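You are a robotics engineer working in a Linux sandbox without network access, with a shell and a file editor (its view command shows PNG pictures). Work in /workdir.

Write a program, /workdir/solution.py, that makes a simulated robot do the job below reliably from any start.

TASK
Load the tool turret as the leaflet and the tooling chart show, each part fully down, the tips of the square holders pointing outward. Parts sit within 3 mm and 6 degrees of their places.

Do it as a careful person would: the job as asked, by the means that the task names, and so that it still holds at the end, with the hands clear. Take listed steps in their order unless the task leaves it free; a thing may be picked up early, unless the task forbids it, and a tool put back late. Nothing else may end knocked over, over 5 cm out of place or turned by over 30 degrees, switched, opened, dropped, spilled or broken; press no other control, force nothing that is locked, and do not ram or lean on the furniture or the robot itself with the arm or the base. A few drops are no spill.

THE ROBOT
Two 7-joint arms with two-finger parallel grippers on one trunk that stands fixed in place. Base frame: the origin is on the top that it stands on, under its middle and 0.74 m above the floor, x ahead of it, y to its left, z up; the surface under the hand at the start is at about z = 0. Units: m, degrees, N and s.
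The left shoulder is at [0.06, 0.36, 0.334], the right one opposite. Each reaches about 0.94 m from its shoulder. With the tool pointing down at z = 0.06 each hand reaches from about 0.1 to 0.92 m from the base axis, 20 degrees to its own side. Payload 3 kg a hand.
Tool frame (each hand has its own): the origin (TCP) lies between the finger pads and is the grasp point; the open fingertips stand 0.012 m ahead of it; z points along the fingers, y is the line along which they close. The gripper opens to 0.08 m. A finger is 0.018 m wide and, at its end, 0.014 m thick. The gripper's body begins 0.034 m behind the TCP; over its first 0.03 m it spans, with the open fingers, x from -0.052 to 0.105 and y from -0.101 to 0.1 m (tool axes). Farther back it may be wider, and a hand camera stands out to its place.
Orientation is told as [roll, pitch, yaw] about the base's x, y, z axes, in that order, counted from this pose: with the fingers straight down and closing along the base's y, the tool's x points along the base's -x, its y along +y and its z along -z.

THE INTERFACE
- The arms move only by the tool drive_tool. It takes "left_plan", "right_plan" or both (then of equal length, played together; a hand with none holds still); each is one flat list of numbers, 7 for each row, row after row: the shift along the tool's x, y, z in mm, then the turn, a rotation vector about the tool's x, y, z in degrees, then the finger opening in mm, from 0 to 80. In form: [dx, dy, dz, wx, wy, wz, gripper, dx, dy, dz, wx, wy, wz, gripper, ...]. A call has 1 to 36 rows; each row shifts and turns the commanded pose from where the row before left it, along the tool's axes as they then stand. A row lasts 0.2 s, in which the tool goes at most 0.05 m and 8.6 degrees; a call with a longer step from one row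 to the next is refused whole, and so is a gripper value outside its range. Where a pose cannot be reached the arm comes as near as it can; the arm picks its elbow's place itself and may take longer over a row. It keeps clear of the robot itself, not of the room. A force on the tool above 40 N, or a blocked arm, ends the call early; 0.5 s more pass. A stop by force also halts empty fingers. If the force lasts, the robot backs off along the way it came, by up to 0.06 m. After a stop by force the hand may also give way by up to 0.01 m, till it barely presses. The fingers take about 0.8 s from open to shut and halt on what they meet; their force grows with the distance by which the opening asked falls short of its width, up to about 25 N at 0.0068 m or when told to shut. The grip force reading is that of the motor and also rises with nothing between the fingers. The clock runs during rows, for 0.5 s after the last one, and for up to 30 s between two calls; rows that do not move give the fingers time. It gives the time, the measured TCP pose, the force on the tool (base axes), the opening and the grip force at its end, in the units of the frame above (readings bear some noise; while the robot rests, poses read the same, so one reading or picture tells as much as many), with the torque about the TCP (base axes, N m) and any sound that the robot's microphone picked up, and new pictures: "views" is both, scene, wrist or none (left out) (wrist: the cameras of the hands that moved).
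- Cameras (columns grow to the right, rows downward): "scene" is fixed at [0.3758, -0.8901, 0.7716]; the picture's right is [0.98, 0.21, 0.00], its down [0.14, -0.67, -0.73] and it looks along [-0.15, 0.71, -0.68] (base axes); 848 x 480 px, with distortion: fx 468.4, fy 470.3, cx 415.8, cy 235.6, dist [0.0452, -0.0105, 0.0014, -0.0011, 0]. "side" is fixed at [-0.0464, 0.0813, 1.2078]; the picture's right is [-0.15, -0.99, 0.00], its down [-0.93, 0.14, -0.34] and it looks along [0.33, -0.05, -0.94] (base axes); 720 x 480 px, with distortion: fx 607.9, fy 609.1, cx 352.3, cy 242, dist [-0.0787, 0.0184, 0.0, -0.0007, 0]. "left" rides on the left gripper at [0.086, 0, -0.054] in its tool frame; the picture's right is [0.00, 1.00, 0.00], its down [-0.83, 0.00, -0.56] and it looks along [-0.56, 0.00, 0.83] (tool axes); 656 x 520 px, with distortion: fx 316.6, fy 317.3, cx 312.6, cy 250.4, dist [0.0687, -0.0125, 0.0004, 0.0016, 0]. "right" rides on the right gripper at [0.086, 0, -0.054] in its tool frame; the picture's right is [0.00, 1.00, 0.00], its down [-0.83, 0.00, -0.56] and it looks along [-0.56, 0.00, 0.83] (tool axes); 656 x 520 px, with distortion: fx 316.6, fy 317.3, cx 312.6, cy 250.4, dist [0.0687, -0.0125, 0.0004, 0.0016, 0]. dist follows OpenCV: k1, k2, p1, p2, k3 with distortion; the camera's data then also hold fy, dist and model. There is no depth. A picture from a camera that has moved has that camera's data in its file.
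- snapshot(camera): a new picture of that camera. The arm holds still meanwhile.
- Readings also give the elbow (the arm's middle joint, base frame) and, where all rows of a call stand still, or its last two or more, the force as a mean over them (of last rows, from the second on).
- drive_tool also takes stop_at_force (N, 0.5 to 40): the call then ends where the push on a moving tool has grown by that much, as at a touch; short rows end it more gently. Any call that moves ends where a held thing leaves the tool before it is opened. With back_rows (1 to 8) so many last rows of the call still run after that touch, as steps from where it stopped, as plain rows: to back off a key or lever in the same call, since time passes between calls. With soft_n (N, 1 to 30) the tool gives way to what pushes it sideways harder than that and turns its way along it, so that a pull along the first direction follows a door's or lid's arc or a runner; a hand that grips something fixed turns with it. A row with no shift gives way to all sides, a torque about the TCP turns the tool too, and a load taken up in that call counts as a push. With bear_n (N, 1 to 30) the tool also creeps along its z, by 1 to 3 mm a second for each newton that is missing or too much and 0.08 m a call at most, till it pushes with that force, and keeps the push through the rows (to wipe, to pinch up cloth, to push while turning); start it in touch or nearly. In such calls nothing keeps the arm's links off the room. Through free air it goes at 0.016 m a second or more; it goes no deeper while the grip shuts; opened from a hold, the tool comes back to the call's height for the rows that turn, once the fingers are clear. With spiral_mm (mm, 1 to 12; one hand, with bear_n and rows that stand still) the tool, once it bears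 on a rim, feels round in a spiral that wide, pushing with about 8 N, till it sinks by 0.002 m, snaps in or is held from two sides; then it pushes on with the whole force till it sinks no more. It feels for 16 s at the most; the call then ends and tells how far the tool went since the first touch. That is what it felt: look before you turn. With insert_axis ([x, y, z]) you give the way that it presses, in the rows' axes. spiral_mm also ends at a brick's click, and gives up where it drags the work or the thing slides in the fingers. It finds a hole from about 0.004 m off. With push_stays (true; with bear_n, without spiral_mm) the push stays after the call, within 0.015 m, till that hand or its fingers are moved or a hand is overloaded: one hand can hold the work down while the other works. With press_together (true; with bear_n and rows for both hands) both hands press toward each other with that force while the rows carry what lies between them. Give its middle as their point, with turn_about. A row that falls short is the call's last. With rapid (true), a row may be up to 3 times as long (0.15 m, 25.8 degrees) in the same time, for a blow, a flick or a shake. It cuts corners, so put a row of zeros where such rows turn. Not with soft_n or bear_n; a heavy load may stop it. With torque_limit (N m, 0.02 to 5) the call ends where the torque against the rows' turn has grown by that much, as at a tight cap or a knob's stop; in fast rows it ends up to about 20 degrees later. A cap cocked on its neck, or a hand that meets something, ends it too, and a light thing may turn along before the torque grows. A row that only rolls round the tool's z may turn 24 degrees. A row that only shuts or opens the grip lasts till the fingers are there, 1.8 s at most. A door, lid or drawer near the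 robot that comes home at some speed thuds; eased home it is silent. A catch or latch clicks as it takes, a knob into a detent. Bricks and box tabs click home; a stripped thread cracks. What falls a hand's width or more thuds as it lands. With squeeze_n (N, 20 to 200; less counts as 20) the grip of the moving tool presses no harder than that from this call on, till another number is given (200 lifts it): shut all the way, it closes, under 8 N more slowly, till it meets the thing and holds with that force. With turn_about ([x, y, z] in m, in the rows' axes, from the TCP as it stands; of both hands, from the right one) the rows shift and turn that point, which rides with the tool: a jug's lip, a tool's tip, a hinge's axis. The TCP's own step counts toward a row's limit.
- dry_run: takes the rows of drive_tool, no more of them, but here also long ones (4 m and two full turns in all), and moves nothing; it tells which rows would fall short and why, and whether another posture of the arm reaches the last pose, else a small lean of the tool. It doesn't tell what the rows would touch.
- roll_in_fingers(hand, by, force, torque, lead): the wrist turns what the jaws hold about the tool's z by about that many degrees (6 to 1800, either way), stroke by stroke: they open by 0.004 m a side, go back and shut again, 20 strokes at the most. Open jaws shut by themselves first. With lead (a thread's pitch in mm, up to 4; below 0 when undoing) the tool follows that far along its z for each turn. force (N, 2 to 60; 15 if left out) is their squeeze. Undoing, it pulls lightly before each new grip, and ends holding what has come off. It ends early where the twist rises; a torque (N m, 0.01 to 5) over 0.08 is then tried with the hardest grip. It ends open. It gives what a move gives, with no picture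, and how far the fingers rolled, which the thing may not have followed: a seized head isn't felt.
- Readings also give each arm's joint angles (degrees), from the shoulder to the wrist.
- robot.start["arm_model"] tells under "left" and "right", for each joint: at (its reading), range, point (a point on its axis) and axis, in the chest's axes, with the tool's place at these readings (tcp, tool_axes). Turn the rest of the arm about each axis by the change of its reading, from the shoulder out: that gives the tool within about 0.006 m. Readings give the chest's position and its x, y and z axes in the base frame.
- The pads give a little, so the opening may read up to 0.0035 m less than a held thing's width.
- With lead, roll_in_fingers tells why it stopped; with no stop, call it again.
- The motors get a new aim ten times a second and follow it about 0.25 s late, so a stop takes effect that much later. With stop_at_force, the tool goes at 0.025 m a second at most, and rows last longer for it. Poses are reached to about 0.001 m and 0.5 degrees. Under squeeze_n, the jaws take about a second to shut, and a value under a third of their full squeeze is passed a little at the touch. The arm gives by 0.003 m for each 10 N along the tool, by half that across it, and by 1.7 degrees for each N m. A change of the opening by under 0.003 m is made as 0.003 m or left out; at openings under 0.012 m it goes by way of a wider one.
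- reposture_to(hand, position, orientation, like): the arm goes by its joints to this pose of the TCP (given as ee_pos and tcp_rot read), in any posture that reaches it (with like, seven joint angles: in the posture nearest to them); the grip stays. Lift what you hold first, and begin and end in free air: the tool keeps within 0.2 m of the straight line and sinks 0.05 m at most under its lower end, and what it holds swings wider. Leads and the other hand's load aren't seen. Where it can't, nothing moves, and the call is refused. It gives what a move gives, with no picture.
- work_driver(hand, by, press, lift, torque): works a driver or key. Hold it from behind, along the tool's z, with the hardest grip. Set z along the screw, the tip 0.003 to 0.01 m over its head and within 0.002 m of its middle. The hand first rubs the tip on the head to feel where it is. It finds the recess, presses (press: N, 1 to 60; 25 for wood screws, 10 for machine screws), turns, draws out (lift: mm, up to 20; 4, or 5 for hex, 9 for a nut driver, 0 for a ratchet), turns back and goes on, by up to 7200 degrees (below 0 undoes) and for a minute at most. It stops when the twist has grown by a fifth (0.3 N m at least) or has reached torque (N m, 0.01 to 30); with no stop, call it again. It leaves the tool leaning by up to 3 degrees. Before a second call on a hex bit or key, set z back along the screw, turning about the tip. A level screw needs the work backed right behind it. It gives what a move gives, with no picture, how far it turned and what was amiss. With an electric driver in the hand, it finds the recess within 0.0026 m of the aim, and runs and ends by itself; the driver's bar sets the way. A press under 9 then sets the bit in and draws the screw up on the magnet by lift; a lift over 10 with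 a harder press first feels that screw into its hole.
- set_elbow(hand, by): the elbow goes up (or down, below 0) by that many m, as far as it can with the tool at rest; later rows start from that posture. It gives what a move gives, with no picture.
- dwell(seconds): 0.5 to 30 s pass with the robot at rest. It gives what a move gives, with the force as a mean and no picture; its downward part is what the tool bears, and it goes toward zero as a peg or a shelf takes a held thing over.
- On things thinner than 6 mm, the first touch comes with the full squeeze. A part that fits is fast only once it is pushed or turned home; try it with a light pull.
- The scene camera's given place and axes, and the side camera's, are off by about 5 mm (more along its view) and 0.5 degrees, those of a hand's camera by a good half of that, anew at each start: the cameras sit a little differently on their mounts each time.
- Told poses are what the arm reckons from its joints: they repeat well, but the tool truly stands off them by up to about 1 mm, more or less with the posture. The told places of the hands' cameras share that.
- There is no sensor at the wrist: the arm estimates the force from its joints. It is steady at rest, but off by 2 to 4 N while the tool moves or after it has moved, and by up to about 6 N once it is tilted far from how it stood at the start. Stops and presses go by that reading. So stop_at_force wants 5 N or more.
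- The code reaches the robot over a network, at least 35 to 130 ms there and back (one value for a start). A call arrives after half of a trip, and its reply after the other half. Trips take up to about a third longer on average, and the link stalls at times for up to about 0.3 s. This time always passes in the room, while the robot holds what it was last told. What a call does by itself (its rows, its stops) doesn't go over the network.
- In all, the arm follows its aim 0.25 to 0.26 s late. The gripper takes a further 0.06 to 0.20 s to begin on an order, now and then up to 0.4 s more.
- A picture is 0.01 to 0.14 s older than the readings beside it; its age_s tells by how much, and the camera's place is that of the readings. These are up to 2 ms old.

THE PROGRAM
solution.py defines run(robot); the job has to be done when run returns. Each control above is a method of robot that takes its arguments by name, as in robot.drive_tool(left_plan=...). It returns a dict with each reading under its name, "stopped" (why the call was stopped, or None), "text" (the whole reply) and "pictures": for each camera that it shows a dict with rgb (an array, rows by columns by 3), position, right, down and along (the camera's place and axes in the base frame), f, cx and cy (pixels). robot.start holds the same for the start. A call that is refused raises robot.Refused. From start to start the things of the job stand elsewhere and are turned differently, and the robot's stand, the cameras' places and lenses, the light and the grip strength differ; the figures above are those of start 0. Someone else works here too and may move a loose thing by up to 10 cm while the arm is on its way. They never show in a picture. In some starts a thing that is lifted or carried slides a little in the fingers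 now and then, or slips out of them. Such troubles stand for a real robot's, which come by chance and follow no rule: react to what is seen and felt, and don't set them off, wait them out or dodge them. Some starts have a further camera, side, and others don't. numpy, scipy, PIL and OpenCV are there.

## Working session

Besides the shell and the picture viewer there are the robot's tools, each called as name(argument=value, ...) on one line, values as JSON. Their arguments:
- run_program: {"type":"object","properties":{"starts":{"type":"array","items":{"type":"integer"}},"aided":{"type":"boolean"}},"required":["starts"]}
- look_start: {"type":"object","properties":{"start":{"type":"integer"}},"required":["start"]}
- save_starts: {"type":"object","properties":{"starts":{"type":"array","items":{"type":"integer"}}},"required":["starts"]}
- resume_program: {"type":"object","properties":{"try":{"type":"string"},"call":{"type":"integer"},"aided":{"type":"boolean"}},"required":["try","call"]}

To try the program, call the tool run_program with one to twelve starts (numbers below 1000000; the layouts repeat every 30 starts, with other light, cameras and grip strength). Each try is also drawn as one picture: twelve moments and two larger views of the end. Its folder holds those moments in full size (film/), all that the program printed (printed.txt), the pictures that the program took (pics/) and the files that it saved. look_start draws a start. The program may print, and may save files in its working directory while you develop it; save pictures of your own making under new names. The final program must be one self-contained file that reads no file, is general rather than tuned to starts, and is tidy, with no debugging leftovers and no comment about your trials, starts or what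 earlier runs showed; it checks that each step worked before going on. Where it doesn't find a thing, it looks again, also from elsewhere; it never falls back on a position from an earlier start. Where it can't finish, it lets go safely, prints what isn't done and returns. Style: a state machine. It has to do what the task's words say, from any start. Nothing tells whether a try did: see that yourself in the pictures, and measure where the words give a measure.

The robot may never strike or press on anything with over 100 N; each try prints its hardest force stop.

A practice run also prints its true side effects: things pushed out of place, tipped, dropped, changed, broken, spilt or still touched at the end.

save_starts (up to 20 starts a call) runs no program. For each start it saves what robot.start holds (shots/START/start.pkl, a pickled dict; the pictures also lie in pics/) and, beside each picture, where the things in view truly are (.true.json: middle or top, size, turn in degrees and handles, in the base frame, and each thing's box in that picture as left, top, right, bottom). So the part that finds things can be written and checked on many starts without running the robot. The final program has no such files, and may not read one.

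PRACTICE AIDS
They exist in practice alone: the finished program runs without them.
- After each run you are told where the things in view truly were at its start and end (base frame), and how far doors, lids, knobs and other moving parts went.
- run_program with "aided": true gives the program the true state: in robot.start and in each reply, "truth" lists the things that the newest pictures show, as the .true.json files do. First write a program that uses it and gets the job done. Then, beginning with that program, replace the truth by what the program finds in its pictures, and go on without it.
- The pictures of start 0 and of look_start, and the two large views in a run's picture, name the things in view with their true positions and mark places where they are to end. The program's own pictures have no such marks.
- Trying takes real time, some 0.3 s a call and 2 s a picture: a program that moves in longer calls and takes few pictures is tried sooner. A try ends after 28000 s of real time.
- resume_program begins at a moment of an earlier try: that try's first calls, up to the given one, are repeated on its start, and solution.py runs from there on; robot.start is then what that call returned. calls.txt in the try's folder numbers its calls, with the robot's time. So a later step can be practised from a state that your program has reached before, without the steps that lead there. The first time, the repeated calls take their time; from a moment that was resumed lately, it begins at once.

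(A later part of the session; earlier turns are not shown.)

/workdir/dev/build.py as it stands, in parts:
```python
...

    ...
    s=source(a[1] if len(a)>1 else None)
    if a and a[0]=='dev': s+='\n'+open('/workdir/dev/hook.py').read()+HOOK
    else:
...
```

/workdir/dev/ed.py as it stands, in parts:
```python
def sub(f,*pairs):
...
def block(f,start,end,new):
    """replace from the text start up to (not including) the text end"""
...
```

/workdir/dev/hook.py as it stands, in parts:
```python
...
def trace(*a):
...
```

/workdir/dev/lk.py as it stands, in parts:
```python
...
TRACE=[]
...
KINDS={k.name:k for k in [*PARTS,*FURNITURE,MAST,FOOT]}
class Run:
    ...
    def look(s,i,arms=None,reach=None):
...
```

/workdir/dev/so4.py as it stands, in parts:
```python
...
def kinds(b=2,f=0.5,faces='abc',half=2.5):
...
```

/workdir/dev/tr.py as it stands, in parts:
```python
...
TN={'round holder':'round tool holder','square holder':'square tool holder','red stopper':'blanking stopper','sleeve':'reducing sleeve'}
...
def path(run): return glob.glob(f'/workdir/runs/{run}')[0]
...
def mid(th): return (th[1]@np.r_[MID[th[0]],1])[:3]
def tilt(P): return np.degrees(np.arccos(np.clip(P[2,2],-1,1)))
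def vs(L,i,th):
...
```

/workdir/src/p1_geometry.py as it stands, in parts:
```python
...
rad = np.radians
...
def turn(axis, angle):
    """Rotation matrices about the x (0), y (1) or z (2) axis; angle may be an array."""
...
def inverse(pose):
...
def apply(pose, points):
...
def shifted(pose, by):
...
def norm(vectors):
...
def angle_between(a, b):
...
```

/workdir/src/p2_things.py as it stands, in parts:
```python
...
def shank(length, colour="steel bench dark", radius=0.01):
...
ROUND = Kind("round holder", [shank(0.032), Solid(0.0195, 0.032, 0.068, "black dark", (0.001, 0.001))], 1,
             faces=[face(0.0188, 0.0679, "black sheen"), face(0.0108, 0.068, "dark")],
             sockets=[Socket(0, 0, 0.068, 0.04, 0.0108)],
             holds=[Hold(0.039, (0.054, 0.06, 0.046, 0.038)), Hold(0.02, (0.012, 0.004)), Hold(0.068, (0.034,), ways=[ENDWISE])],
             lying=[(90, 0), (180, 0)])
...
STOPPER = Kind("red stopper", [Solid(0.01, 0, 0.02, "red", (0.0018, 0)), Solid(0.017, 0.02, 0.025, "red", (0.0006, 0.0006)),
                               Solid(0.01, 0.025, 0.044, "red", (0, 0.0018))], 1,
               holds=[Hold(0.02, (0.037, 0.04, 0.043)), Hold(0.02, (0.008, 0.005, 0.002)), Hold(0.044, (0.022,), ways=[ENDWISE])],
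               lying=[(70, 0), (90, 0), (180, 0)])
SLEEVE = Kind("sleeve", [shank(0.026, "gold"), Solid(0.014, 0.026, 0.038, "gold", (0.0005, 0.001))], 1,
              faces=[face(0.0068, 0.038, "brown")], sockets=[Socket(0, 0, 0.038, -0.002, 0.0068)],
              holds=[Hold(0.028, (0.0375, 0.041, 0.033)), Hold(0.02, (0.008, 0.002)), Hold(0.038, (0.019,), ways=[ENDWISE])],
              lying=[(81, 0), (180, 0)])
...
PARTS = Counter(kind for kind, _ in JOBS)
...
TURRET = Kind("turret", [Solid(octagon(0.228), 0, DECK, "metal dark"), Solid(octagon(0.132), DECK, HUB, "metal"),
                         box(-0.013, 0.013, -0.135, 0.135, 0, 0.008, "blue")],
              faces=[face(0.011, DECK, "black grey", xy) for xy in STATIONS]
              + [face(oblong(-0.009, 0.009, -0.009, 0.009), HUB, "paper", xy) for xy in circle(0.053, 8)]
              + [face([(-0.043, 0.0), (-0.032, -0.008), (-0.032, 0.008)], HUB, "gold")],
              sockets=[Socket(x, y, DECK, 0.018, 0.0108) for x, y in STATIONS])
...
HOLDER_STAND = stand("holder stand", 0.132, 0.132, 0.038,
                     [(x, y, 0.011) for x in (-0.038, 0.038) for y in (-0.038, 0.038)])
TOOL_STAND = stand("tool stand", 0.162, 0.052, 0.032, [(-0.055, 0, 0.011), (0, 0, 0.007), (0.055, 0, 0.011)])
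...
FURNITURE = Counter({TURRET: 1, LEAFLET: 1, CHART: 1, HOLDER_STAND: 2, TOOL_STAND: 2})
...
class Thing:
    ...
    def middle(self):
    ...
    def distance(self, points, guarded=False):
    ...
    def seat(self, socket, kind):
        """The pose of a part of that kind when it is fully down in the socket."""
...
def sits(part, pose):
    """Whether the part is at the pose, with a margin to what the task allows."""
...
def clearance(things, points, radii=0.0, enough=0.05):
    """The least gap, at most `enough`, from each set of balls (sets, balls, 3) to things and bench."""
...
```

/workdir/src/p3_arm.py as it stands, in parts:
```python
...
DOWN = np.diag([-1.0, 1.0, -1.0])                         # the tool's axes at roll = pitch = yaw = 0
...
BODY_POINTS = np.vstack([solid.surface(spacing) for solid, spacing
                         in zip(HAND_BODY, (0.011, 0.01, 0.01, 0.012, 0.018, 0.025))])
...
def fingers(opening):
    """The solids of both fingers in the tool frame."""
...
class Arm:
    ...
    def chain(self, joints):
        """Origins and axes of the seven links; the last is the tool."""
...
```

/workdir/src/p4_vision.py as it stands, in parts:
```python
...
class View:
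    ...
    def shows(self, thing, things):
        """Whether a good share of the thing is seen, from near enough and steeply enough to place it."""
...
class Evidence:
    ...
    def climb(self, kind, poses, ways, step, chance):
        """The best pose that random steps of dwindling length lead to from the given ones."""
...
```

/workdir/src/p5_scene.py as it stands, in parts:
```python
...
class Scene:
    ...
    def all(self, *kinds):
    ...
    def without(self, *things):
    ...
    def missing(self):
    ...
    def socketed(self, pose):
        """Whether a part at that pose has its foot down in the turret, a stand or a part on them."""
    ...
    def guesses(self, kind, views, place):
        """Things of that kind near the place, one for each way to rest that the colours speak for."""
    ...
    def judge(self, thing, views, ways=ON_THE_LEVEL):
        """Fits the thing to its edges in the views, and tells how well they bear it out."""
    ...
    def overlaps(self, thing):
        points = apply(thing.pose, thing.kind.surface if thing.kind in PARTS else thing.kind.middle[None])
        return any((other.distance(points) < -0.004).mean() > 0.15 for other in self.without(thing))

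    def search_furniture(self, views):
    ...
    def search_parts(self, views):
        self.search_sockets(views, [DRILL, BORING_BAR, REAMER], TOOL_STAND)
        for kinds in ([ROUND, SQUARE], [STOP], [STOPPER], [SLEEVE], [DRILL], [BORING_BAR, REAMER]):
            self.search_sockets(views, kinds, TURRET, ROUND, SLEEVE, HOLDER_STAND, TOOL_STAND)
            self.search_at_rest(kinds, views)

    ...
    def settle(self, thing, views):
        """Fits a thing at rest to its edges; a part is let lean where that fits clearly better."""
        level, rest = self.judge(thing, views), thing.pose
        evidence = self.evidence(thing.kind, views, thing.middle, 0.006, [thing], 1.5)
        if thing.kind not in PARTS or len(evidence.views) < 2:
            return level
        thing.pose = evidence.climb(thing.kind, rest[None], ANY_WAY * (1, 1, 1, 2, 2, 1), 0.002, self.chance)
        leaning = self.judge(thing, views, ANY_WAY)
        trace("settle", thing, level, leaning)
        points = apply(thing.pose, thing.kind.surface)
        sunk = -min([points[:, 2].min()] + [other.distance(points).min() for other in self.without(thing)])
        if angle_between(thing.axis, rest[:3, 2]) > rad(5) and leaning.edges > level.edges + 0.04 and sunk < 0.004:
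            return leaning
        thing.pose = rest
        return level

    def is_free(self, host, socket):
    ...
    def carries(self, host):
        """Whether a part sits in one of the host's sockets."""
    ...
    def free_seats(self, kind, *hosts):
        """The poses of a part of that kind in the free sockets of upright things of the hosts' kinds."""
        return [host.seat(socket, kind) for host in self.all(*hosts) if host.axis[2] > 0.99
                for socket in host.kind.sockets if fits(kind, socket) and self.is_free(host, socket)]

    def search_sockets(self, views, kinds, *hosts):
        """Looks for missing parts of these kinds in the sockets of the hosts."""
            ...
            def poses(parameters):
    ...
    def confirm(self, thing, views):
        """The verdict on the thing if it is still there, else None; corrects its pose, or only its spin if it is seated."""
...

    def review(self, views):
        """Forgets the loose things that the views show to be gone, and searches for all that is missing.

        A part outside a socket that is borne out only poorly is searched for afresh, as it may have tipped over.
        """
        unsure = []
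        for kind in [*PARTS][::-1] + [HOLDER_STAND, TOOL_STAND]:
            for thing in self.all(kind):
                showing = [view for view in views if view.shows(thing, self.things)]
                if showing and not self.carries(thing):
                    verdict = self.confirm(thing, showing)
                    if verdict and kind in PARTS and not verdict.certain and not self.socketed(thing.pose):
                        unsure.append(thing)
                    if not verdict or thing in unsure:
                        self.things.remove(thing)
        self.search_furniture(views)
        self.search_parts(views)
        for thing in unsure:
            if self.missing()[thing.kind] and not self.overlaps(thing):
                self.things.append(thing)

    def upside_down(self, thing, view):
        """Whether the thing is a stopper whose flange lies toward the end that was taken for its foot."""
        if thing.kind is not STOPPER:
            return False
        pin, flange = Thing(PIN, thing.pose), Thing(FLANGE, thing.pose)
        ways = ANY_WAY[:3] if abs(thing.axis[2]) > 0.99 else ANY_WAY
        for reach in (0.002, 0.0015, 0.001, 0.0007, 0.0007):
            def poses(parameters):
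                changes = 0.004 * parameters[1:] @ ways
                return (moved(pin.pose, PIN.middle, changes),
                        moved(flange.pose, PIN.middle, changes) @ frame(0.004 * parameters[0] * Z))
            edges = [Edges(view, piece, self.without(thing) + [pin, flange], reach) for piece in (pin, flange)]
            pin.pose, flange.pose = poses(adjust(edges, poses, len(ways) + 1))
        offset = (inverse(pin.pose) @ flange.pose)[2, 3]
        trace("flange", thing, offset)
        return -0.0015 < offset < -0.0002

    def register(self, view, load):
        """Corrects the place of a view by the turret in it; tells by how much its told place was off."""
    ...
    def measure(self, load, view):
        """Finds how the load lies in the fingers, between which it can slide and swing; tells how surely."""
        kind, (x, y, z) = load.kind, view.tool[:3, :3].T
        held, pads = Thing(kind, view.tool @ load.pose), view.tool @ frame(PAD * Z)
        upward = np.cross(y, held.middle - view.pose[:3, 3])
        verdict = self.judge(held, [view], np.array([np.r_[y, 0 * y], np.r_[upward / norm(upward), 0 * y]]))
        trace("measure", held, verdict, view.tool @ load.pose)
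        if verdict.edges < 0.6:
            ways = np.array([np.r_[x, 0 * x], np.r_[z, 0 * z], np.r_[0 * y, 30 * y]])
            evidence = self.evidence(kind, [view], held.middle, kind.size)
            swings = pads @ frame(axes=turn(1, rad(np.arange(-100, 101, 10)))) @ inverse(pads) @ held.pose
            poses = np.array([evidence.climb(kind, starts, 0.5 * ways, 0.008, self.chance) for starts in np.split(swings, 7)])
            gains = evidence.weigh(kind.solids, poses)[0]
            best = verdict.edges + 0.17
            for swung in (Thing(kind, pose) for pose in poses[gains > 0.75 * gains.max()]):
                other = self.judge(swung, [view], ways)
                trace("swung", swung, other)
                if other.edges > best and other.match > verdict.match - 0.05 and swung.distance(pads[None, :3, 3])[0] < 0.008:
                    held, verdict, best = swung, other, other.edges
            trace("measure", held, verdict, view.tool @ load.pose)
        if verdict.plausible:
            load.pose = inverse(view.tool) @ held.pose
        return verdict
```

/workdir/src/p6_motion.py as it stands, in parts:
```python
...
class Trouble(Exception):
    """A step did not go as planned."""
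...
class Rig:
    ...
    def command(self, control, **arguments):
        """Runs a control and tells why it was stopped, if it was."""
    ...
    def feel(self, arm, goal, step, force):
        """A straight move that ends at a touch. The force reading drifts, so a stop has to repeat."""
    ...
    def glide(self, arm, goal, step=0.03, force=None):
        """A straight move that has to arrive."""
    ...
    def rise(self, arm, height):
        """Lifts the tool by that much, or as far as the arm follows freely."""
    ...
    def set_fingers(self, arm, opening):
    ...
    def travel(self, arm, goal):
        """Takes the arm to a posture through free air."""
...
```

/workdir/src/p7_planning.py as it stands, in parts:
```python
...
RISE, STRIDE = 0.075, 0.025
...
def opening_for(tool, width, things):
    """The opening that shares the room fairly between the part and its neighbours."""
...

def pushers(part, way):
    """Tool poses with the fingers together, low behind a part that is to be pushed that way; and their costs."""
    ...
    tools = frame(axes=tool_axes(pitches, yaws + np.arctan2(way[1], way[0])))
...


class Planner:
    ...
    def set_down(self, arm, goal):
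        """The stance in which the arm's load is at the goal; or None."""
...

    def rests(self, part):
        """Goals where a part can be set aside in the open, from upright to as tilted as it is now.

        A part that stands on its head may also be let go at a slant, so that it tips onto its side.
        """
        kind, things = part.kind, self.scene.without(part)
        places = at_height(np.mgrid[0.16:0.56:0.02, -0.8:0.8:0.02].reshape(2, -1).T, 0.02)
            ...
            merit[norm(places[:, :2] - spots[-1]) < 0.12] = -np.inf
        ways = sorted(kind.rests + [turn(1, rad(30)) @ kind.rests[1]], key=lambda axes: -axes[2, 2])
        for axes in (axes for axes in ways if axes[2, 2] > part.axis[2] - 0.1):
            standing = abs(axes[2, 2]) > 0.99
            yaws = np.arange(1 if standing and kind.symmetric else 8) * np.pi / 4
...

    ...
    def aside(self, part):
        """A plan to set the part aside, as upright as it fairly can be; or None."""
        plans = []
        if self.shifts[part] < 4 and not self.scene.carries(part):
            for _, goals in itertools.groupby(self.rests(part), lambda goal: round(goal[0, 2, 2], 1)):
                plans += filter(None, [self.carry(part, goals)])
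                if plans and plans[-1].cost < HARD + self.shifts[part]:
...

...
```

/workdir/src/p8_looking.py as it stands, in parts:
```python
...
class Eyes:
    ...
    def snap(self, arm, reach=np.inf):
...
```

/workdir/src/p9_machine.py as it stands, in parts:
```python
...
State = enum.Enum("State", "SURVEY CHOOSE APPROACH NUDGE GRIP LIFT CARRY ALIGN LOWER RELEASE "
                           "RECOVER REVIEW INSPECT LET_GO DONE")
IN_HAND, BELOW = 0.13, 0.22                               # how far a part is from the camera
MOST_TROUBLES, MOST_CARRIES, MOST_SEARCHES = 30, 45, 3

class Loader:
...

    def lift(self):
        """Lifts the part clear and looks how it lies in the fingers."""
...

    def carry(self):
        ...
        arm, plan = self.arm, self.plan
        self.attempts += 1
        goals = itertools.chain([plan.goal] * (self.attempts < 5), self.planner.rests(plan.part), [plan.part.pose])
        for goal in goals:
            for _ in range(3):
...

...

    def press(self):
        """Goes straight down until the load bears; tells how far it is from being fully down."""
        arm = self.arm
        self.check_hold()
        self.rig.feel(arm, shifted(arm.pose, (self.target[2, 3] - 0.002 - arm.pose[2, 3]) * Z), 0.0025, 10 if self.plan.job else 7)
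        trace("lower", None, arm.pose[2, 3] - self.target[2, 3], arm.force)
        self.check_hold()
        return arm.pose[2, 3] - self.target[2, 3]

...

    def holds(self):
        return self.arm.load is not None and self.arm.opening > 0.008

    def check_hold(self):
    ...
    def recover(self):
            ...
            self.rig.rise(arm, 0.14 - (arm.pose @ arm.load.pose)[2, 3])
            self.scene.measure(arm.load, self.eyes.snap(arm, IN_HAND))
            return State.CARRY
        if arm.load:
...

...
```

```bash
cd /workdir/dev; cp -r ../src /tmp/src_bak4; cat ed.py; cat > /tmp/e1.py <<'E'
import sys;sys.path.insert(0,'/workdir/dev')
from ed import *
sub('p5_scene.py',
('''            best = verdict.edges + 0.17
            for swung in (Thing(kind, pose) for pose in poses[gains > 0.75 * gains.max()]):
                other = self.judge(swung, [view], ways)
                trace("swung", swung, other)
                if other.edges > best and other.match > verdict.match - 0.05 and swung.distance(pads[None, :3, 3])[0] < 0.008:
                    held, verdict, best = swung, other, other.edges
''','''            best, match = verdict.edges * (1 + 0.6 * verdict.edges), verdict.match - 0.05
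            for swung in (Thing(kind, pose) for pose in poses[gains > 0.75 * gains.max()]):
                other = self.judge(swung, [view], ways)
                trace("swung", swung, other)
                merit = other.edges - 15 * max(swung.distance(pads[None, :3, 3])[0] - 0.004, 0)
                if merit > best and other.match > match:
                    held, verdict, best = swung, other, merit
'''),
('''        points = apply(thing.pose, thing.kind.surface if thing.kind in PARTS else thing.kind.middle[None])
        return any((other.distance(points) < -0.004).mean() > 0.15 for other in self.without(thing))
''','''        core = apply(thing.pose, thing.kind.key.middle[None])
        points = apply(thing.pose, thing.kind.surface) if thing.kind in PARTS else core
        return any(other.distance(core)[0] < 0 or (other.distance(points) < -0.004).mean() > 0.15
                   for other in self.without(thing))
'''),
('''            self.search_sockets(views, kinds, TURRET, ROUND, SLEEVE, HOLDER_STAND, TOOL_STAND)
''','''            holders = [] if {ROUND, STOPPER} & {*kinds} else [ROUND, SLEEVE]
            self.search_sockets(views, kinds, TURRET, HOLDER_STAND, TOOL_STAND, *holders)
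'''),
('''        """Fits a thing at rest to its edges; a part is let lean where that fits clearly better."""
        level, rest = self.judge(thing, views), thing.pose
''','''        """Fits a thing at rest to its edges; a part is let lean, rise or sink where that fits clearly better."""
        level, rest = self.judge(thing, views), Thing(thing.kind, thing.pose)
'''),
('''evidence.climb(thing.kind, rest[None], ANY''','''evidence.climb(thing.kind, rest.pose[None], ANY'''),
('''        points = apply(thing.pose, thing.kind.surface)
        sunk = -min([points[:, 2].min()] + [other.distance(points).min() for other in self.without(thing)])
        if angle_between(thing.axis, rest[:3, 2]) > rad(5) and leaning.edges > level.edges + 0.04 and sunk < 0.004:
            return leaning
        thing.pose = rest
        return level
''','''        change = max(angle_between(thing.axis, rest.axis) / rad(5), abs(thing.middle - rest.middle)[2] / 0.003)
        if change > 1 and leaning.edges > level.edges + 0.04 and apply(thing.pose, thing.kind.vertices)[:, 2].min() > -0.004:
            return leaning
        thing.pose = rest.pose
        return level

    def reconsider(self, part, verdict, views):
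        """Lets a part that is borne out only poorly rest in another way at its place, if that fits clearly better."""
        self.things.remove(part)
        best, place = verdict.edges + 0.12, apply(part.pose, part.kind.key.middle[None])[0]
        for guess in [Thing(part.kind, part.pose)] + self.guesses(part.kind, views, place):
            other = self.settle(guess, views)
            trace("reconsider", guess, other, verdict)
            if other.edges > best and other.match > verdict.match - 0.05 and not sits(guess, part.pose):
                part.pose, best = guess.pose, other.edges
        self.things.append(part)
'''),
('''        """The poses of a part of that kind in the free sockets of upright things of the hosts' kinds."""
        return [host.seat(socket, kind) for host in self.all(*hosts) if host.axis[2] > 0.99
''','''        """The poses of a part of that kind in the free sockets of things of the hosts' kinds."""
        return [host.seat(socket, kind) for host in self.all(*hosts) if host.kind in FURNITURE or self.socketed(host.pose)
'''),
)
block('p5_scene.py','    def review(self, views):','    def upside_down(','''    def review(self, views):
        """Forgets the loose things that the views show to be gone, and searches for all that is missing."""
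        for kind in [*PARTS][::-1] + [HOLDER_STAND, TOOL_STAND]:
            for thing in self.all(kind):
                showing = [view for view in views if view.shows(thing, self.things)]
                if showing and not self.carries(thing):
                    verdict = self.confirm(thing, showing)
                    if not verdict:
                        self.things.remove(thing)
                    elif kind in PARTS and not verdict.certain and len(showing) > 1:
                        self.reconsider(thing, verdict, showing)
        self.search_furniture(views)
        self.search_parts(views)

''')
sub('p7_planning.py',
('''    def rests(self, part):
        """Goals where a part can be set aside in the open, from upright to as tilted as it is now.

        A part that stands on its head may also be let go at a slant, so that it tips onto its side.
        """
''','''    def rests(self, part, ways):
        """Goals where a part can be set aside in the open, for each of the ways in which it may be turned."""
'''),
('''        ways = sorted(kind.rests + [turn(1, rad(30)) @ kind.rests[1]], key=lambda axes: -axes[2, 2])
        for axes in (axes for axes in ways if axes[2, 2] > part.axis[2] - 0.1):
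''','''        for axes in ways:
'''),
('''        plans = []
        if self.shifts[part] < 4 and not self.scene.carries(part):
            for _, goals in itertools.groupby(self.rests(part), lambda goal: round(goal[0, 2, 2], 1)):
''','''        plans, ways = [], [axes for axes in ways_to_let_go(part.kind) if axes[2, 2] > part.axis[2] - 0.1]
        if self.shifts[part] < 4 and not self.scene.carries(part):
            for _, goals in itertools.groupby(self.rests(part, ways), lambda goal: round(goal[0, 2, 2], 1)):
'''),
('''def pushers(part, way):''','''def ways_to_let_go(kind):
    """The ways to rest, from upright on, and a slant from which a part that stood on its head tips onto its side."""
    return sorted(kind.rests + [turn(1, rad(30)) @ kind.rests[1]], key=lambda axes: -axes[2, 2])


def pushers(part, way):'''),
)
block('p9_machine.py','    def lift(self):','    def holds(self):','''    def measure(self, view):
        """Sees how the load lies in the fingers. One that has swung and is hard to make out has to be taken anew."""
        load = self.arm.load
        axis = load.axis
        if self.scene.measure(load, view).edges < 0.6 and angle_between(load.axis, axis) > rad(15):
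            self.attempts = max(self.attempts, MOST_ATTEMPTS)

    def lift(self):
        """Lifts the part clear and looks how it lies in the fingers."""
        arm, part = self.arm, self.plan.part
        self.rig.rise(arm, RISE)
        self.check_hold()
        view = self.eyes.snap(arm, IN_HAND)
        self.measure(view)
        if self.scene.upside_down(Thing(part.kind, view.tool @ arm.load.pose), view):
            part.pose, arm.load.pose = part.pose @ STOPPER.end_for_end, arm.load.pose @ STOPPER.end_for_end
        return State.CARRY

    def carry(self):
        """Takes the load over its goal; failing that, over a place where it can be set aside."""
        arm, plan = self.arm, self.plan
        self.attempts += 1
        ways = ways_to_let_go(plan.part.kind) + [DOWN @ arm.load.pose[:3, :3]]
        wanted = [plan.goal] * (self.attempts <= MOST_ATTEMPTS or not self.scene.socketed(np.reshape(plan.goal, (-1, 4, 4))[0]))
        for goal in itertools.chain(wanted, self.planner.rests(plan.part, ways), [plan.part.pose]):
            for _ in range(3):
                stance = self.planner.set_down(arm, goal)
                if not stance:
                    break
                with contextlib.suppress(NoWay):
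                    self.rig.travel(arm, stance.hover)
                    self.plan = plan._replace(goal=stance.tool @ arm.load.pose, job=plan.job if goal is plan.goal else None)
                    return State.ALIGN
        raise Trouble(f"there is no place for the {plan.part.kind.name}")

    def aim(self):
        """Sees where the load is in the fingers and where its seat is; tells whether the stance still suits."""
        arm, goal = self.arm, self.plan.goal
        self.check_hold()
        before, view = goal @ inverse(arm.load.pose), self.eyes.snap(arm, IN_HAND)
        error = np.zeros(3)
        if self.plan.job:
            error = self.scene.register(view, Thing(arm.load.kind, view.tool @ arm.load.pose))
        self.measure(view)
        self.target = shifted(goal @ inverse(arm.load.pose), error)
        return norm(apply(self.target, BODY_POINTS) - apply(before, BODY_POINTS)).max() < 0.008

    def align(self):
        """Brings the load in line with its goal, and down to just above a socket."""
        arm = self.arm
        if not self.aim() and self.attempts < 2 * MOST_ATTEMPTS:
            return State.CARRY
        self.rig.glide(arm, shifted(self.target, RISE * Z))
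        if self.scene.socketed(self.plan.goal):
            heights = np.arange(0, RISE, 0.002)
            gaps = clearance(self.scene.things, apply(shifted(self.plan.goal, heights[:, None] * Z), arm.load.kind.shank.vertices))
            near = heights[min(np.argmax(gaps > 0.008) or len(heights), len(heights) - 1)]
            self.rig.glide(arm, shifted(self.target, near * Z), 0.005, force=8)
            if not self.aim() and self.attempts < 2 * MOST_ATTEMPTS:
                self.rig.rise(arm, RISE - near)
                return State.CARRY
            self.rig.glide(arm, shifted(self.target, near * Z), 0.003)
        return State.LOWER

    def lower(self):
        """Sets the load down till it bears; at a socket, feels for the hole if it stops on the rim."""
        arm = self.arm
        if not self.scene.socketed(self.plan.goal):
            self.press(0.012, 7)
        elif self.press(0.002, 10) > 0.003:
            down = (-arm.pose[2, :3]).tolist()
            self.rig.command("drive_tool", **{f"{arm.name}_plan": [0.0] * 14}, bear_n=8, spiral_mm=4, insert_axis=down)
            if (short := self.press(0.002, 10)) > 0.003:
                raise Trouble(f"the {arm.load.kind.name} stops {short * 1000:.0f} mm short")
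        return State.RELEASE

    def press(self, beyond, force):
        """Goes straight down until the load bears, at most so far beyond the target; tells how far short it is."""
        arm = self.arm
        self.check_hold()
        self.rig.feel(arm, shifted(arm.pose, (self.target[2, 3] - beyond - arm.pose[2, 3]) * Z), 0.003, force)
        trace("lower", None, arm.pose[2, 3] - self.target[2, 3], arm.force)
        self.check_hold()
        return arm.pose[2, 3] - self.target[2, 3]

    def release(self):
        """Lets go, rises, and looks whether the part stays as it was set."""
        arm, part = self.arm, self.plan.part
        self.rig.set_fingers(arm, opening_for(arm.pose, round(arm.opening, 3), self.scene.things))
        arm.load, part.pose = None, self.plan.goal
        self.doubt = part.middle
        self.scene.things.append(part)
        self.planner.shifts[part] += not self.plan.job
        self.rig.rise(arm, RISE)
        view = self.eyes.snap(arm, BELOW)
        if self.plan.job:
            self.scene.register(view, part)
            self.searches = 0
        verdict = view.shows(part, self.scene.things) and self.scene.confirm(part, [view])
        return State.CHOOSE if verdict and verdict.edges > (0.4 if self.plan.job else 0.5) else State.REVIEW

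''')
sub('p9_machine.py',
('''MOST_TROUBLES, MOST_CARRIES, MOST_SEARCHES = 30, 45, 3''','''MOST_TROUBLES, MOST_CARRIES, MOST_SEARCHES, MOST_ATTEMPTS = 30, 45, 3, 4'''),
('''            self.scene.measure(arm.load, self.eyes.snap(arm, IN_HAND))
            return State.CARRY''','''            self.attempts += 1
            self.measure(self.eyes.snap(arm, IN_HAND))
            return State.CARRY'''))
E
python /tmp/e1.py; python build.py dev; cat hook.py
```

```text
def sub(f,*pairs):
    f='/workdir/src/'+f if not f.startswith('/') else f
    s=open(f).read()
    for a,b in pairs:
        assert s.count(a)==1,(f,s.count(a),a)
        s=s.replace(a,b)
    open(f,'w').write(s)
def block(f,start,end,new):
    """replace from the text start up to (not including) the text end"""
    f='/workdir/src/'+f if not f.startswith('/') else f
    s=open(f).read();assert s.count(start)==1,(s.count(start),start)
    a=s.index(start);b=s.index(end,a+len(start)) if end else len(s)
    open(f,'w').write(s[:a]+new+s[b:])
2142 lines
"""Recorder proxy for development runs."""
import pickle, time, numpy as np
class Rec:
    def __init__(s,robot):
        s._r=robot; s.start=robot.start; s.Refused=robot.Refused; s.log=[('start',{},s._slim(robot.start),0,0)]; s.n=0; s.t0=time.time()
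    def _slim(s,r):
        r=dict(r)
        if 'pictures' in r: r['pictures']={c:{k:v for k,v in p.items() if k!='rgb'} for c,p in r['pictures'].items()}
        return r
    def __getattr__(s,name):
        f=getattr(s._r,name)
        def call(**kw):
            t=time.time()
            try: r=f(**kw)
            except s.Refused as e:
                s.log.append((name,kw,str(e),t-s.t0,time.time()-t)); raise
            s.log.append((name,kw,s._slim(r),t-s.t0,time.time()-t)); return r
        return call
    def save(s): pickle.dump(s.log,open('rec.pkl','wb'))

TR=[];REC=[None]
def slim(x):
    n=type(x).__name__
    if n=='Thing': return (x.kind.name,x.pose.copy())
    if n=='Verdict': return np.array(x,float)
    if n=='Scene': return dict(things=[slim(t) for t in x.things],bench=None if x.bench is None else x.bench.kind.vertices)
    if n=='View': return dict(arm=x.arm.name,mount=x.arm.mount.copy(),white=x.arm.white,load=slim(x.arm.load))
    if n=='Plan': return dict(cost=x.cost,arm=x.arm.name,part=slim(x.part),width=x.width,tool=x.pick.tool,hover=x.pick.hover,goal=x.goal,job=x.job and x.job[1])
    if isinstance(x,np.ndarray): return x.copy()
    return x
def trace(*a):
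    TR.append((len(REC[0].log)-1,time.process_time(),*map(slim,a)))
```

```bash
cd /workdir/dev; cat > /tmp/e2.py <<'E'
import sys;sys.path.insert(0,'/workdir/dev')
from ed import *
sub('p9_machine.py',
('''        """Takes the load over its goal; failing that, over a place where it can be set aside."""''',
'''        """Takes the load over its goal; failing that, or after mishaps, over a place where it can be set aside."""'''),
('''        wanted = [plan.goal] * (self.attempts <= MOST_ATTEMPTS or not self.scene.socketed(np.reshape(plan.goal, (-1, 4, 4))[0]))
        for goal in itertools.chain(wanted, self.planner.rests(plan.part, ways), [plan.part.pose]):
            for _ in range(3):
''','''        for goal in itertools.chain([plan.goal], self.planner.rests(plan.part, ways), [plan.part.pose]):
            if self.attempts > MOST_ATTEMPTS and self.scene.socketed(np.reshape(goal, (-1, 4, 4))[0]):
                continue
            for _ in range(3):
'''),
('''        if not self.scene.socketed(self.plan.goal):
            self.press(0.012, 7)
        elif self.press(0.002, 10) > 0.003:
''','''        if self.press() > 0.003 and self.scene.socketed(self.plan.goal):
'''),
('''(short := self.press(0.002, 10))''','''(short := self.press())'''),
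('''    def press(self, beyond, force):
        """Goes straight down until the load bears, at most so far beyond the target; tells how far short it is."""
        arm = self.arm
        self.check_hold()
        self.rig.feel(arm, shifted(arm.pose, (self.target[2, 3] - beyond - arm.pose[2, 3]) * Z), 0.003, force)
''','''    def press(self):
        """Goes straight down until the load bears; tells how far it is from being fully down."""
        arm = self.arm
        depth = arm.pose[2, 3] - self.target[2, 3] + (0.012 if self.attempts > MOST_ATTEMPTS else 0.002)
        self.check_hold()
        self.rig.feel(arm, shifted(arm.pose, -depth * Z), 0.0025, 10 if self.plan.job else 7)
'''))
E
python /tmp/e2.py; cat why3.py; cat why4.py; export OMP_NUM_THREADS=1 OPENBLAS_NUM_THREADS=1
cat > cs.py <<'E'
"""statistics of the confirm verdicts after a release"""
import tr,sys,glob,os,numpy as np
from collections import defaultdict
S=defaultdict(list)
for p in sorted(glob.glob('/workdir/runs/01[68]*')+glob.glob('/workdir/runs/02*')):
    run=os.path.basename(p)
    try: L,T=tr.load(run)
    except Exception: continue
    st=None;job=None
    for i,cpu,tag,*x in T:
        if tag=='state': st=x[0]
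        if tag=='plan' and x[0]: job=x[0]['job']
        if tag=='confirm' and st=='RELEASE':
            v=tr.vs(L,i,(x[0][0],x[2]))
            if v is None: continue
            ok=np.linalg.norm(v[0])<3 and abs(tr.tilt(x[2])-v[1])<5
            S[x[0][0],bool(job),ok].append(x[1][3])
for k in sorted(S): print(k,len(S[k]),np.sort(S[k])[:8].round(2),'med %.2f'%np.median(S[k]))
E
python cs.py
```

```text
"""why no grip, in the scene of a run at a snapshot: why3.py RUN call kind x y"""
from lk import *
def deg(t): return round(np.degrees(np.arccos(-t[2,2])))
def rig_at(run,i):
    r=Run(run);i=max(k for k in r.snaps if k<=i);v,sc,arm=r.look(i)
    class Rb: start=r.L[0][2];Refused=KeyError
    rig=Rig(Rb);rig.arms=sc.arms;rig.scene=sc
    for a in rig.arms: a.joints=PARK.copy();a.pose=a.tool(PARK);a.load=None
    return rig,Planner(rig)
def why(rig,pl,part):
    sc=rig.scene;things=sc.without(part);kind=part.kind
    print(part.kind.name,part.middle*1000,part.axis,[(t.kind.name,np.round(t.middle*1000)) for t in things if norm(t.middle-part.middle)<0.2],'effort',pl.effort(part,things))
    rows=[]
    for b,g in ranked(kind,part.pose):
        tools=holding(kind,part.pose,g.pose);tools=tools[tools[:,2,2]<0.05]
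        fg=np.min([clearance(things,apply(shifted(tools,h*Z),finger_points(g.width+2*PLAY))) for h in(0,0.02)],0)-0.0012
        for t,f in zip(tools[fg>-0.004],fg[fg>-0.004]):
            P=np.vstack([apply(shifted(t,h*Z),BODY_POINTS) for h in(0,0.02,RISE)]);bg=min([(o.distance(P,True).min()-0.006,o.kind.name) for o in things if norm(o.middle-part.middle)<0.35]+[(P[:,2].min()-0.006,'bench')])
            for a in rig.arms:
                q=a.postures(t,60)
                if len(q):
                    rm=rig.link_room(a,q,things,PARK);way=a.follow(q,[shifted(t,z*Z) for z in np.linspace(0,RISE,4)]);sl=np.degrees(a.slack(way).min((1,2)));sw=norm(np.diff(way,axis=1)).max(1)
                    k=np.minimum(rm*1000,np.minimum(sl-3,(0.22-sw)*30)).argmax()
                    rows.append((a.name,deg(t),round(f*1000,1),round(bg[0]*1000,1),bg[1],round(rm[k]*1000,1),round(sl[k]),round(sw[k],2),g.width,np.round(np.degrees(q[k]))))
    for name in('left','right'):
      for lo,hi in((0,12),(12,25),(25,40),(40,55),(55,90)):
        R=sorted([r for r in rows if r[0]==name and lo<=r[1]<hi],key=lambda r:-min(r[2],r[3],r[5],r[6]-3,(0.22-r[7])*30))
        for r in R[:1]: print('  ',*r)
if __name__=='__main__':
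    rig,pl=rig_at(sys.argv[1],int(sys.argv[2]));xy=np.array(sys.argv[3:5],float)
    why(rig,pl,min(rig.scene.all(*PARTS),key=lambda p:norm(p.middle[:2]-xy)))
"""plans for a part in the scene of a run at a snapshot: why4.py RUN call x y"""
from why3 import *
def topview(sc,c,half=0.55,px=700,mark=None):
    im=np.full((px,px,3),235,np.uint8)
    def uv(P): return np.c_[px/2-(P[:,1]-c[1])/half*px/2,px/2-(P[:,0]-c[0])/half*px/2].astype(np.int32)
    items=[(apply(t.pose,s.vertices),t,s in t.kind.guards) for t in sc.things+[sc.bench] for s in t.kind.solids+t.kind.guards]
    for P,t,g in sorted(items,key=lambda i:i[0][:,2].max()):
        h=cv2.convexHull(uv(P));z=P[:,2].max()
        if t.kind.name not in('prop','bench') and not g and z<0.5: cv2.fillConvexPoly(im,h,(0,0,255) if t is mark else (0,150,0) if t.kind in PARTS else (int(max(220-z*1500,60)),)*3)
        cv2.polylines(im,[h],True,(0,0,0))
    return im
if __name__=='__main__':
    rig,pl=rig_at(sys.argv[1],int(sys.argv[2]));xy=np.array(sys.argv[3:5],float);sc=rig.scene
    part=min(sc.all(*PARTS),key=lambda p:norm(p.middle[:2]-xy));print(part.kind.name,part.pose)
    cv2.imwrite('/workdir/view/a.png',topview(sc,(0.35,xy[1]*0.6),mark=part))
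    def show(p): return p and (round(p.cost,1),round(p.pick.cost,1),p.arm.name,p.width,deg(p.pick.tool*0.99999),np.reshape(p.goal,(-1,4,4))[0,:3,3] if p.width else p.goal)
    print('effort',pl.effort(part,sc.without(part)))
    seats=loaded(sc.all(TURRET)[0],sc.placed())
    for job,seat in seats.items():
        if job[0] is part.kind and job not in sc.placed(): print(job[1],show(pl.carry(part,[seat.pose])))
    for k,goals in itertools.groupby(pl.rests(part),lambda goal:round(goal[0,2,2],1)):
        goals=list(goals);print(k,len(goals),show(pl.carry(part,goals)),[g[0,:2,3] for g in goals][:8])
    print('nudge',show(pl.nudge(part)))
('boring bar', False, np.True_) 1 [0.52] med 0.52
('boring bar', True, np.True_) 8 [0.5  0.53 0.56 0.58 0.6  0.62 0.64 0.69] med 0.59
('reamer', True, np.True_) 8 [0.43 0.55 0.58 0.59 0.59 0.6  0.62 0.64] med 0.59
('red stopper', False, np.False_) 3 [0.29 0.58 0.89] med 0.58
('red stopper', False, np.True_) 1 [0.89] med 0.89
('red stopper', True, np.False_) 3 [0.28 0.45 0.76] med 0.45
('red stopper', True, np.True_) 27 [0.72 0.72 0.72 0.72 0.74 0.74 0.76 0.76] med 0.81
('round holder', False, np.False_) 2 [0.04 0.12] med 0.08
('round holder', False, np.True_) 8 [0.52 0.53 0.54 0.57 0.58 0.63 0.68 0.77] med 0.57
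('round holder', True, np.False_) 1 [0.56] med 0.56
('round holder', True, np.True_) 48 [0.46 0.53 0.54 0.54 0.55 0.56 0.56 0.58] med 0.64
('sleeve', False, np.False_) 1 [0.8] med 0.80
('sleeve', False, np.True_) 2 [0.68 0.72] med 0.70
('sleeve', True, np.True_) 17 [0.61 0.64 0.69 0.71 0.71 0.75 0.75 0.76] med 0.76
('square holder', False, np.False_) 1 [0.59] med 0.59
('square holder', False, np.True_) 5 [0.46 0.63 0.65 0.67 0.7 ] med 0.65
('square holder', True, np.False_) 1 [0.33] med 0.33
('square holder', True, np.True_) 29 [0.41 0.46 0.51 0.53 0.53 0.54 0.54 0.55] med 0.62
('stock stop', False, np.True_) 3 [0.78 0.81 0.83] med 0.81
('stock stop', True, np.True_) 8 [0.74 0.75 0.75 0.79 0.81 0.84 0.84 0.89] med 0.80
('twist drill', True, np.False_) 1 [0.23] med 0.23
('twist drill', True, np.True_) 7 [0.26 0.36 0.42 0.45 0.46 0.48 0.57] med 0.45
```

```bash
cd /workdir/dev; export OMP_NUM_THREADS=1 OPENBLAS_NUM_THREADS=1; cat > rv.py <<'E'
"""replay the reviews of runs: rv.py RUN... [call] [-v]"""
from lk import *
def reviews(r):
    out=[];cur=None
    for t in r.T:
        if t[2]=='state':
            cur=[] if t[3] in('REVIEW','INSPECT') else None
            if cur is not None: out.append((t[0],t[3],cur))
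        elif t[2]=='snap' and cur is not None: cur.append(t[0])
    return [o for o in out if o[2]]
def views_of(r,snaps):
    vs=[]
    for i in snaps:
        v,sc,arm=r.look(i);vs.append(v)
        if i==snaps[0]: first=sc
    return vs,first
def compare(sc,views):
    T={}
    for v in views:
        for t in v.truth: T[(t['name'],tuple(np.round(t['centre'],2)))]=t
    names={v:k for k,v in TRM.TN.items()};out=[];used=set()
    for t in T.values():
        k=KINDS.get(names.get(t['name'],t['name']))
        if k not in PARTS: continue
        c=[p for p in sc.all(k)];p=min(c,key=lambda p:norm(TRM.mid((k.name,p.pose))-t['centre']),default=None)
        e=np.inf if p is None else norm(TRM.mid((k.name,p.pose))-t['centre'])
        if e>0.03: out.append(f"MISSED {k.name} {t['centre']} tilt {t['tilt']}");continue
        used.add(p);d=min(abs(TRM.tilt(p.pose)-t['tilt']),abs(180-TRM.tilt(p.pose)-t['tilt']) if k is STOPPER else 999)
        if e>0.004 or d>6: out.append(f"OFF {k.name} {t['centre']} {e*1000:.0f}mm tilt {TRM.tilt(p.pose):.0f}/{t['tilt']}")
    for p in sc.all(*PARTS):
        if p not in used and any(v.shows(p,sc.things) for v in views): out.append(f'EXTRA {p.kind.name} {np.round(p.middle,3)} tilt {TRM.tilt(p.pose):.0f}')
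    return out
if __name__=='__main__':
    a=[x for x in sys.argv[1:] if x[0]!='-'];calls=[int(x) for x in a if x.isdigit()]
    for run in [x for x in a if not x.isdigit()]:
        r=Run(run)
        for call,name,snaps in reviews(r):
            if calls and call not in calls: continue
            if len(snaps)>8 and '-a' not in sys.argv: snaps=snaps[:3]
            views,sc=views_of(r,snaps);old={p:p.pose for p in sc.things};TRACE.clear();t=time.time();sc.review(views)
            n=len({id(x[3]) for x in TRACE if x[0]=='reconsider'})
            ch=[f'{p.kind.name} {TRM.tilt(old[p]):.0f}->{TRM.tilt(p.pose):.0f}' for p in sc.all(*PARTS) if p in old and (abs(p.pose-old[p])[2]>[.05,.05,.05,.002]).any()]
            print(run,call,name,len(snaps),f'{time.time()-t:.0f}s recons {n}',ch,compare(sc,views),flush=True)
            if '-v' in sys.argv:
                for x in TRACE:
                    if x[0] in('reconsider','lead','settle','confirm','socket'): print('    ',x[0],x[1].kind.name,np.round(x[1].middle*1000),f'{TRM.tilt(x[1].pose):.0f}',*[np.array(y[1:]) for y in x[2:] if isinstance(y,Verdict)])
E
(timeout 570 python rv.py 022_start142 022_start123 022_start124 022_start128 022_start146 016_start13 016_start22 016_start23 016_start3 016_start4 016_start8 > /tmp/r1.log 2>&1 &) ; timeout 570 python rv.py 022_start143 018_start100 018_start101 018_start102 018_start104 2>&1 | cut -c1-260; cut -c1-260 /tmp/r1.log
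```

```text
022_start143 55 REVIEW 3 1s recons 0 [] ['MISSED round holder [0.003, -0.185, 0.034] tilt 0']
022_start143 145 REVIEW 3 2s recons 0 [] ['MISSED round holder [0.003, -0.185, 0.034] tilt 0', 'MISSED red stopper [0.07, -0.486, 0.016] tilt 70', 'OFF twist drill [0.326, 0.42, 0.062] 5mm tilt 0/0']
022_start143 255 REVIEW 3 2s recons 1 ['red stopper 0->85'] ['MISSED round holder [0.003, -0.185, 0.034] tilt 0', 'EXTRA round holder [ 0.16 -0.11  0.03] tilt 0']
022_start143 277 REVIEW 3 1s recons 0 [] ['MISSED round holder [0.003, -0.185, 0.034] tilt 0', 'OFF red stopper [0.291, -0.087, 0.069] 11mm tilt 0/85']
022_start143 297 REVIEW 1 0s recons 0 [] ['MISSED round holder [0.003, -0.185, 0.034] tilt 0', 'OFF red stopper [0.291, -0.087, 0.069] 11mm tilt 0/85']
022_start143 373 REVIEW 3 1s recons 0 [] ['MISSED round holder [0.003, -0.185, 0.034] tilt 0', 'OFF red stopper [0.291, -0.087, 0.069] 11mm tilt 0/85']
022_start143 453 REVIEW 3 2s recons 1 [] ['MISSED round holder [0.003, -0.185, 0.034] tilt 0', 'OFF red stopper [0.291, -0.087, 0.069] 11mm tilt 0/85']
022_start143 470 REVIEW 3 1s recons 0 [] ['MISSED round holder [0.003, -0.185, 0.034] tilt 0', 'OFF red stopper [0.291, -0.087, 0.069] 11mm tilt 0/85']
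022_start143 501 REVIEW 3 1s recons 0 [] ['MISSED round holder [0.003, -0.185, 0.034] tilt 0', 'OFF red stopper [0.291, -0.087, 0.069] 11mm tilt 0/85', 'OFF twist drill [0.326, 0.42, 0.062] 13mm tilt 0/0']
022_start143 560 REVIEW 3 2s recons 1 ['red stopper 0->96'] ['MISSED round holder [0.003, -0.185, 0.034] tilt 0', 'OFF twist drill [0.326, 0.42, 0.062] 11mm tilt 0/0', 'EXTRA round holder [ 0.16 -0.11  0.03] tilt 0']
022_start143 603 REVIEW 3 2s recons 1 ['red stopper 0->96'] ['MISSED round holder [0.003, -0.185, 0.034] tilt 0', 'OFF twist drill [0.326, 0.42, 0.062] 8mm tilt 0/0', 'EXTRA round holder [ 0.16 -0.11  0.03] tilt 0']
022_start143 639 REVIEW 3 2s recons 2 ['red stopper 0->97'] ['MISSED round holder [0.003, -0.185, 0.034] tilt 0', 'EXTRA round holder [ 0.16 -0.11  0.03] tilt 0']
022_start143 694 REVIEW 3 2s recons 0 [] ['MISSED round holder [0.003, -0.185, 0.034] tilt 0', 'EXTRA round holder [ 0.16 -0.11  0.03] tilt 0']
022_start143 723 REVIEW 3 1s recons 0 [] ['MISSED round holder [0.003, -0.185, 0.034] tilt 0', 'OFF red stopper [0.288, -0.084, 0.069] 5mm tilt 90/98', 'EXTRA round holder [ 0.16 -0.11  0.03] tilt 0']
022_start143 753 REVIEW 3 2s recons 0 [] ['MISSED round holder [0.003, -0.185, 0.034] tilt 0', 'EXTRA round holder [ 0.16 -0.11  0.03] tilt 0']
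018_start100 68 REVIEW 3 4s recons 0 [] []
018_start100 109 REVIEW 3 4s recons 0 [] []
018_start100 161 REVIEW 3 2s recons 1 ['square holder 90->90'] []
018_start100 196 REVIEW 3 0s recons 0 ['square holder 90->90'] []
018_start100 259 REVIEW 3 2s recons 0 [] []
018_start100 559 REVIEW 3 2s recons 0 [] ['OFF square holder [0.41, -0.047, 0.057] 16mm tilt 0/0']
018_start100 719 REVIEW 3 2s recons 0 [] ['OFF square holder [0.41, -0.047, 0.057] 16mm tilt 0/0']
018_start100 798 REVIEW 3 2s recons 0 [] []
018_start100 848 REVIEW 3 1s recons 0 [] ['OFF square holder [0.41, -0.047, 0.057] 17mm tilt 0/0']
018_start100 892 REVIEW 3 1s recons 0 [] ['OFF square holder [0.41, -0.047, 0.057] 17mm tilt 0/0']
018_start100 931 REVIEW 3 0s recons 0 [] ['OFF square holder [0.41, -0.047, 0.057] 17mm tilt 0/0']
018_start100 973 REVIEW 3 0s recons 0 [] ['OFF square holder [0.41, -0.047, 0.057] 17mm tilt 0/0']
018_start100 999 INSPECT 6 4s recons 1 [] []
018_start101 87 REVIEW 3 4s recons 0 [] []
018_start101 144 REVIEW 3 2s recons 0 [] []
018_start101 186 REVIEW 3 4s recons 0 [] ['OFF red stopper [0.331, -0.374, 0.017] 8mm tilt 0/112']
018_start101 210 REVIEW 3 2s recons 1 ['red stopper 0->111'] []
018_start101 289 REVIEW 3 2s recons 0 [] []
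018_start101 323 REVIEW 3 2s recons 1 ['red stopper 33->112'] []
018_start101 339 REVIEW 3 2s recons 0 [] []
018_start101 359 REVIEW 3 2s recons 0 [] []
018_start101 382 REVIEW 3 2s recons 0 [] []
018_start101 466 REVIEW 3 1s recons 0 [] []
018_start101 548 REVIEW 3 2s recons 0 [] []
018_start101 591 REVIEW 3 2s recons 0 [] []
018_start101 664 REVIEW 3 2s recons 1 [] []
018_start101 705 REVIEW 3 1s recons 0 [] []
018_start101 745 REVIEW 3 4s recons 0 [] []
018_start101 765 REVIEW 3 1s recons 0 [] []
018_start101 806 REVIEW 3 1s recons 0 [] []
018_start101 867 INSPECT 6 5s recons 1 [] []
018_start102 71 REVIEW 3 4s recons 0 [] ['MISSED square holder [-0.019, -0.091, 0.02] tilt 90']
018_start102 160 REVIEW 3 2s recons 0 [] []
018_start102 203 REVIEW 3 2s recons 0 [] []
018_start102 302 REVIEW 3 1s recons 0 [] ['MISSED square holder [0.541, 0.288, 0.033] tilt 0']
018_start102 313 REVIEW 3 4s recons 0 [] ['MISSED square holder [0.541, 0.288, 0.033] tilt 0']
018_start102 399 REVIEW 3 3s recons 0 [] []
018_start102 445 REVIEW 3 3s recons 1 [] ['MISSED round holder [0.152, -0.496, 0.034] tilt 0']
018_start102 521 REVIEW 3 3s recons 1 [] []
018_start102 645 REVIEW 3 1s recons 0 [] []
018_start102 655 REVIEW 3 1s recons 0 [] []
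018_start102 768 REVIEW 3 2s recons 0 [] []
018_start102 893 REVIEW 3 1s recons 0 [] []
018_start102 932 REVIEW 3 2s recons 0 [] []
018_start102 975 REVIEW 3 1s recons 0 [] []
018_start102 1018 REVIEW 3 1s recons 0 [] []
018_start102 1059 REVIEW 3 1s recons 0 [] []
018_start102 1086 INSPECT 6 4s recons 1 [] []
018_start104 66 REVIEW 3 7s recons 0 [] []
018_start104 94 REVIEW 3 3s recons 0 [] []
018_start104 109 REVIEW 3 5s recons 0 [] ['MISSED square holder [0.134, -0.131, 0.033] tilt 0']
018_start104 149 REVIEW 3 8s recons 0 [] ['OFF twist drill [0.263, 0.426, 0.062] 6mm tilt 0/0']
018_start104 244 REVIEW 3 0s recons 0 [] []
018_start104 352 REVIEW 1 1s recons 0 [] []
018_start104 363 REVIEW 3 5s recons 0 [] []
018_start104 397 REVIEW 3 3s recons 1 [] []
018_start104 412 REVIEW 3 3s recons 0 [] []
018_start104 425 REVIEW 3 4s recons 0 [] []
018_start104 441 REVIEW 3 3s recons 0 [] []
018_start104 458 REVIEW 3 5s recons 0 [] []
018_start104 525 REVIEW 3 1s recons 0 [] []
018_start104 561 REVIEW 3 1s recons 0 [] []
018_start104 637 REVIEW 3 2s recons 0 [] []
018_start104 683 REVIEW 3 1s recons 0 [] []
018_start104 728 REVIEW 3 1s recons 0 [] []
018_start104 774 REVIEW 3 2s recons 0 [] []
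018_start104 816 REVIEW 3 2s recons 0 [] []
018_start104 867 REVIEW 3 1s recons 0 [] []
018_start104 911 REVIEW 3 3s recons 0 [] []
018_start104 975 REVIEW 3 3s recons 0 [] []
018_start104 1016 REVIEW 3 4s recons 0 [] []
018_start104 1025 REVIEW 3 1s recons 0 [] []
018_start104 1063 REVIEW 3 3s recons 1 [] []
018_start104 1114 REVIEW 3 3s recons 0 [] []
018_start104 1136 REVIEW 3 3s recons 0 [] []
018_start104 1147 INSPECT 6 3s recons 0 [] ['OFF twist drill [0.109, -0.024, 0.006] 5mm tilt 90/90']
022_start142 85 REVIEW 3 4s recons 0 [] []
022_start142 99 REVIEW 3 5s recons 0 [] []
022_start123 516 INSPECT 6 4s recons 1 [] []
022_start124 386 INSPECT 6 4s recons 1 [] []
022_start128 367 INSPECT 6 2s recons 0 [] []
022_start146 63 REVIEW 1 1s recons 0 [] []
022_start146 271 REVIEW 3 2s recons 0 [] []
022_start146 318 REVIEW 3 2s recons 1 [] ['MISSED round holder [0.234, -0.374, 0.019] tilt 90']
022_start146 365 REVIEW 3 2s recons 1 [] ['OFF round holder [0.224, -0.364, 0.019] 22mm tilt 180/90']
022_start146 599 INSPECT 6 4s recons 1 [] []
016_start13 134 REVIEW 3 1s recons 0 [] []
016_start3 61 REVIEW 3 4s recons 0 [] []
016_start4 60 REVIEW 3 3s recons 1 [] []
016_start4 144 REVIEW 3 4s recons 1 [] []
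016_start4 192 REVIEW 3 3s recons 0 [] ['MISSED square holder [0.215, 0.472, 0.033] tilt 180', 'OFF twist drill [0.307, 0.39, 0.062] 5mm tilt 0/0']
016_start4 228 REVIEW 3 4s recons 0 [] []
016_start4 275 REVIEW 3 5s recons 1 [] []
016_start4 321 REVIEW 3 1s recons 0 [] ['MISSED square holder [0.213, 0.472, 0.033] tilt 180', 'OFF twist drill [0.307, 0.39, 0.062] 5mm tilt 0/0']
016_start8 199 REVIEW 3 2s recons 0 [] []
016_start8 234 REVIEW 3 1s recons 0 [] []
016_start8 272 REVIEW 3 1s recons 0 [] []
016_start8 312 REVIEW 3 1s recons 0 [] []
```

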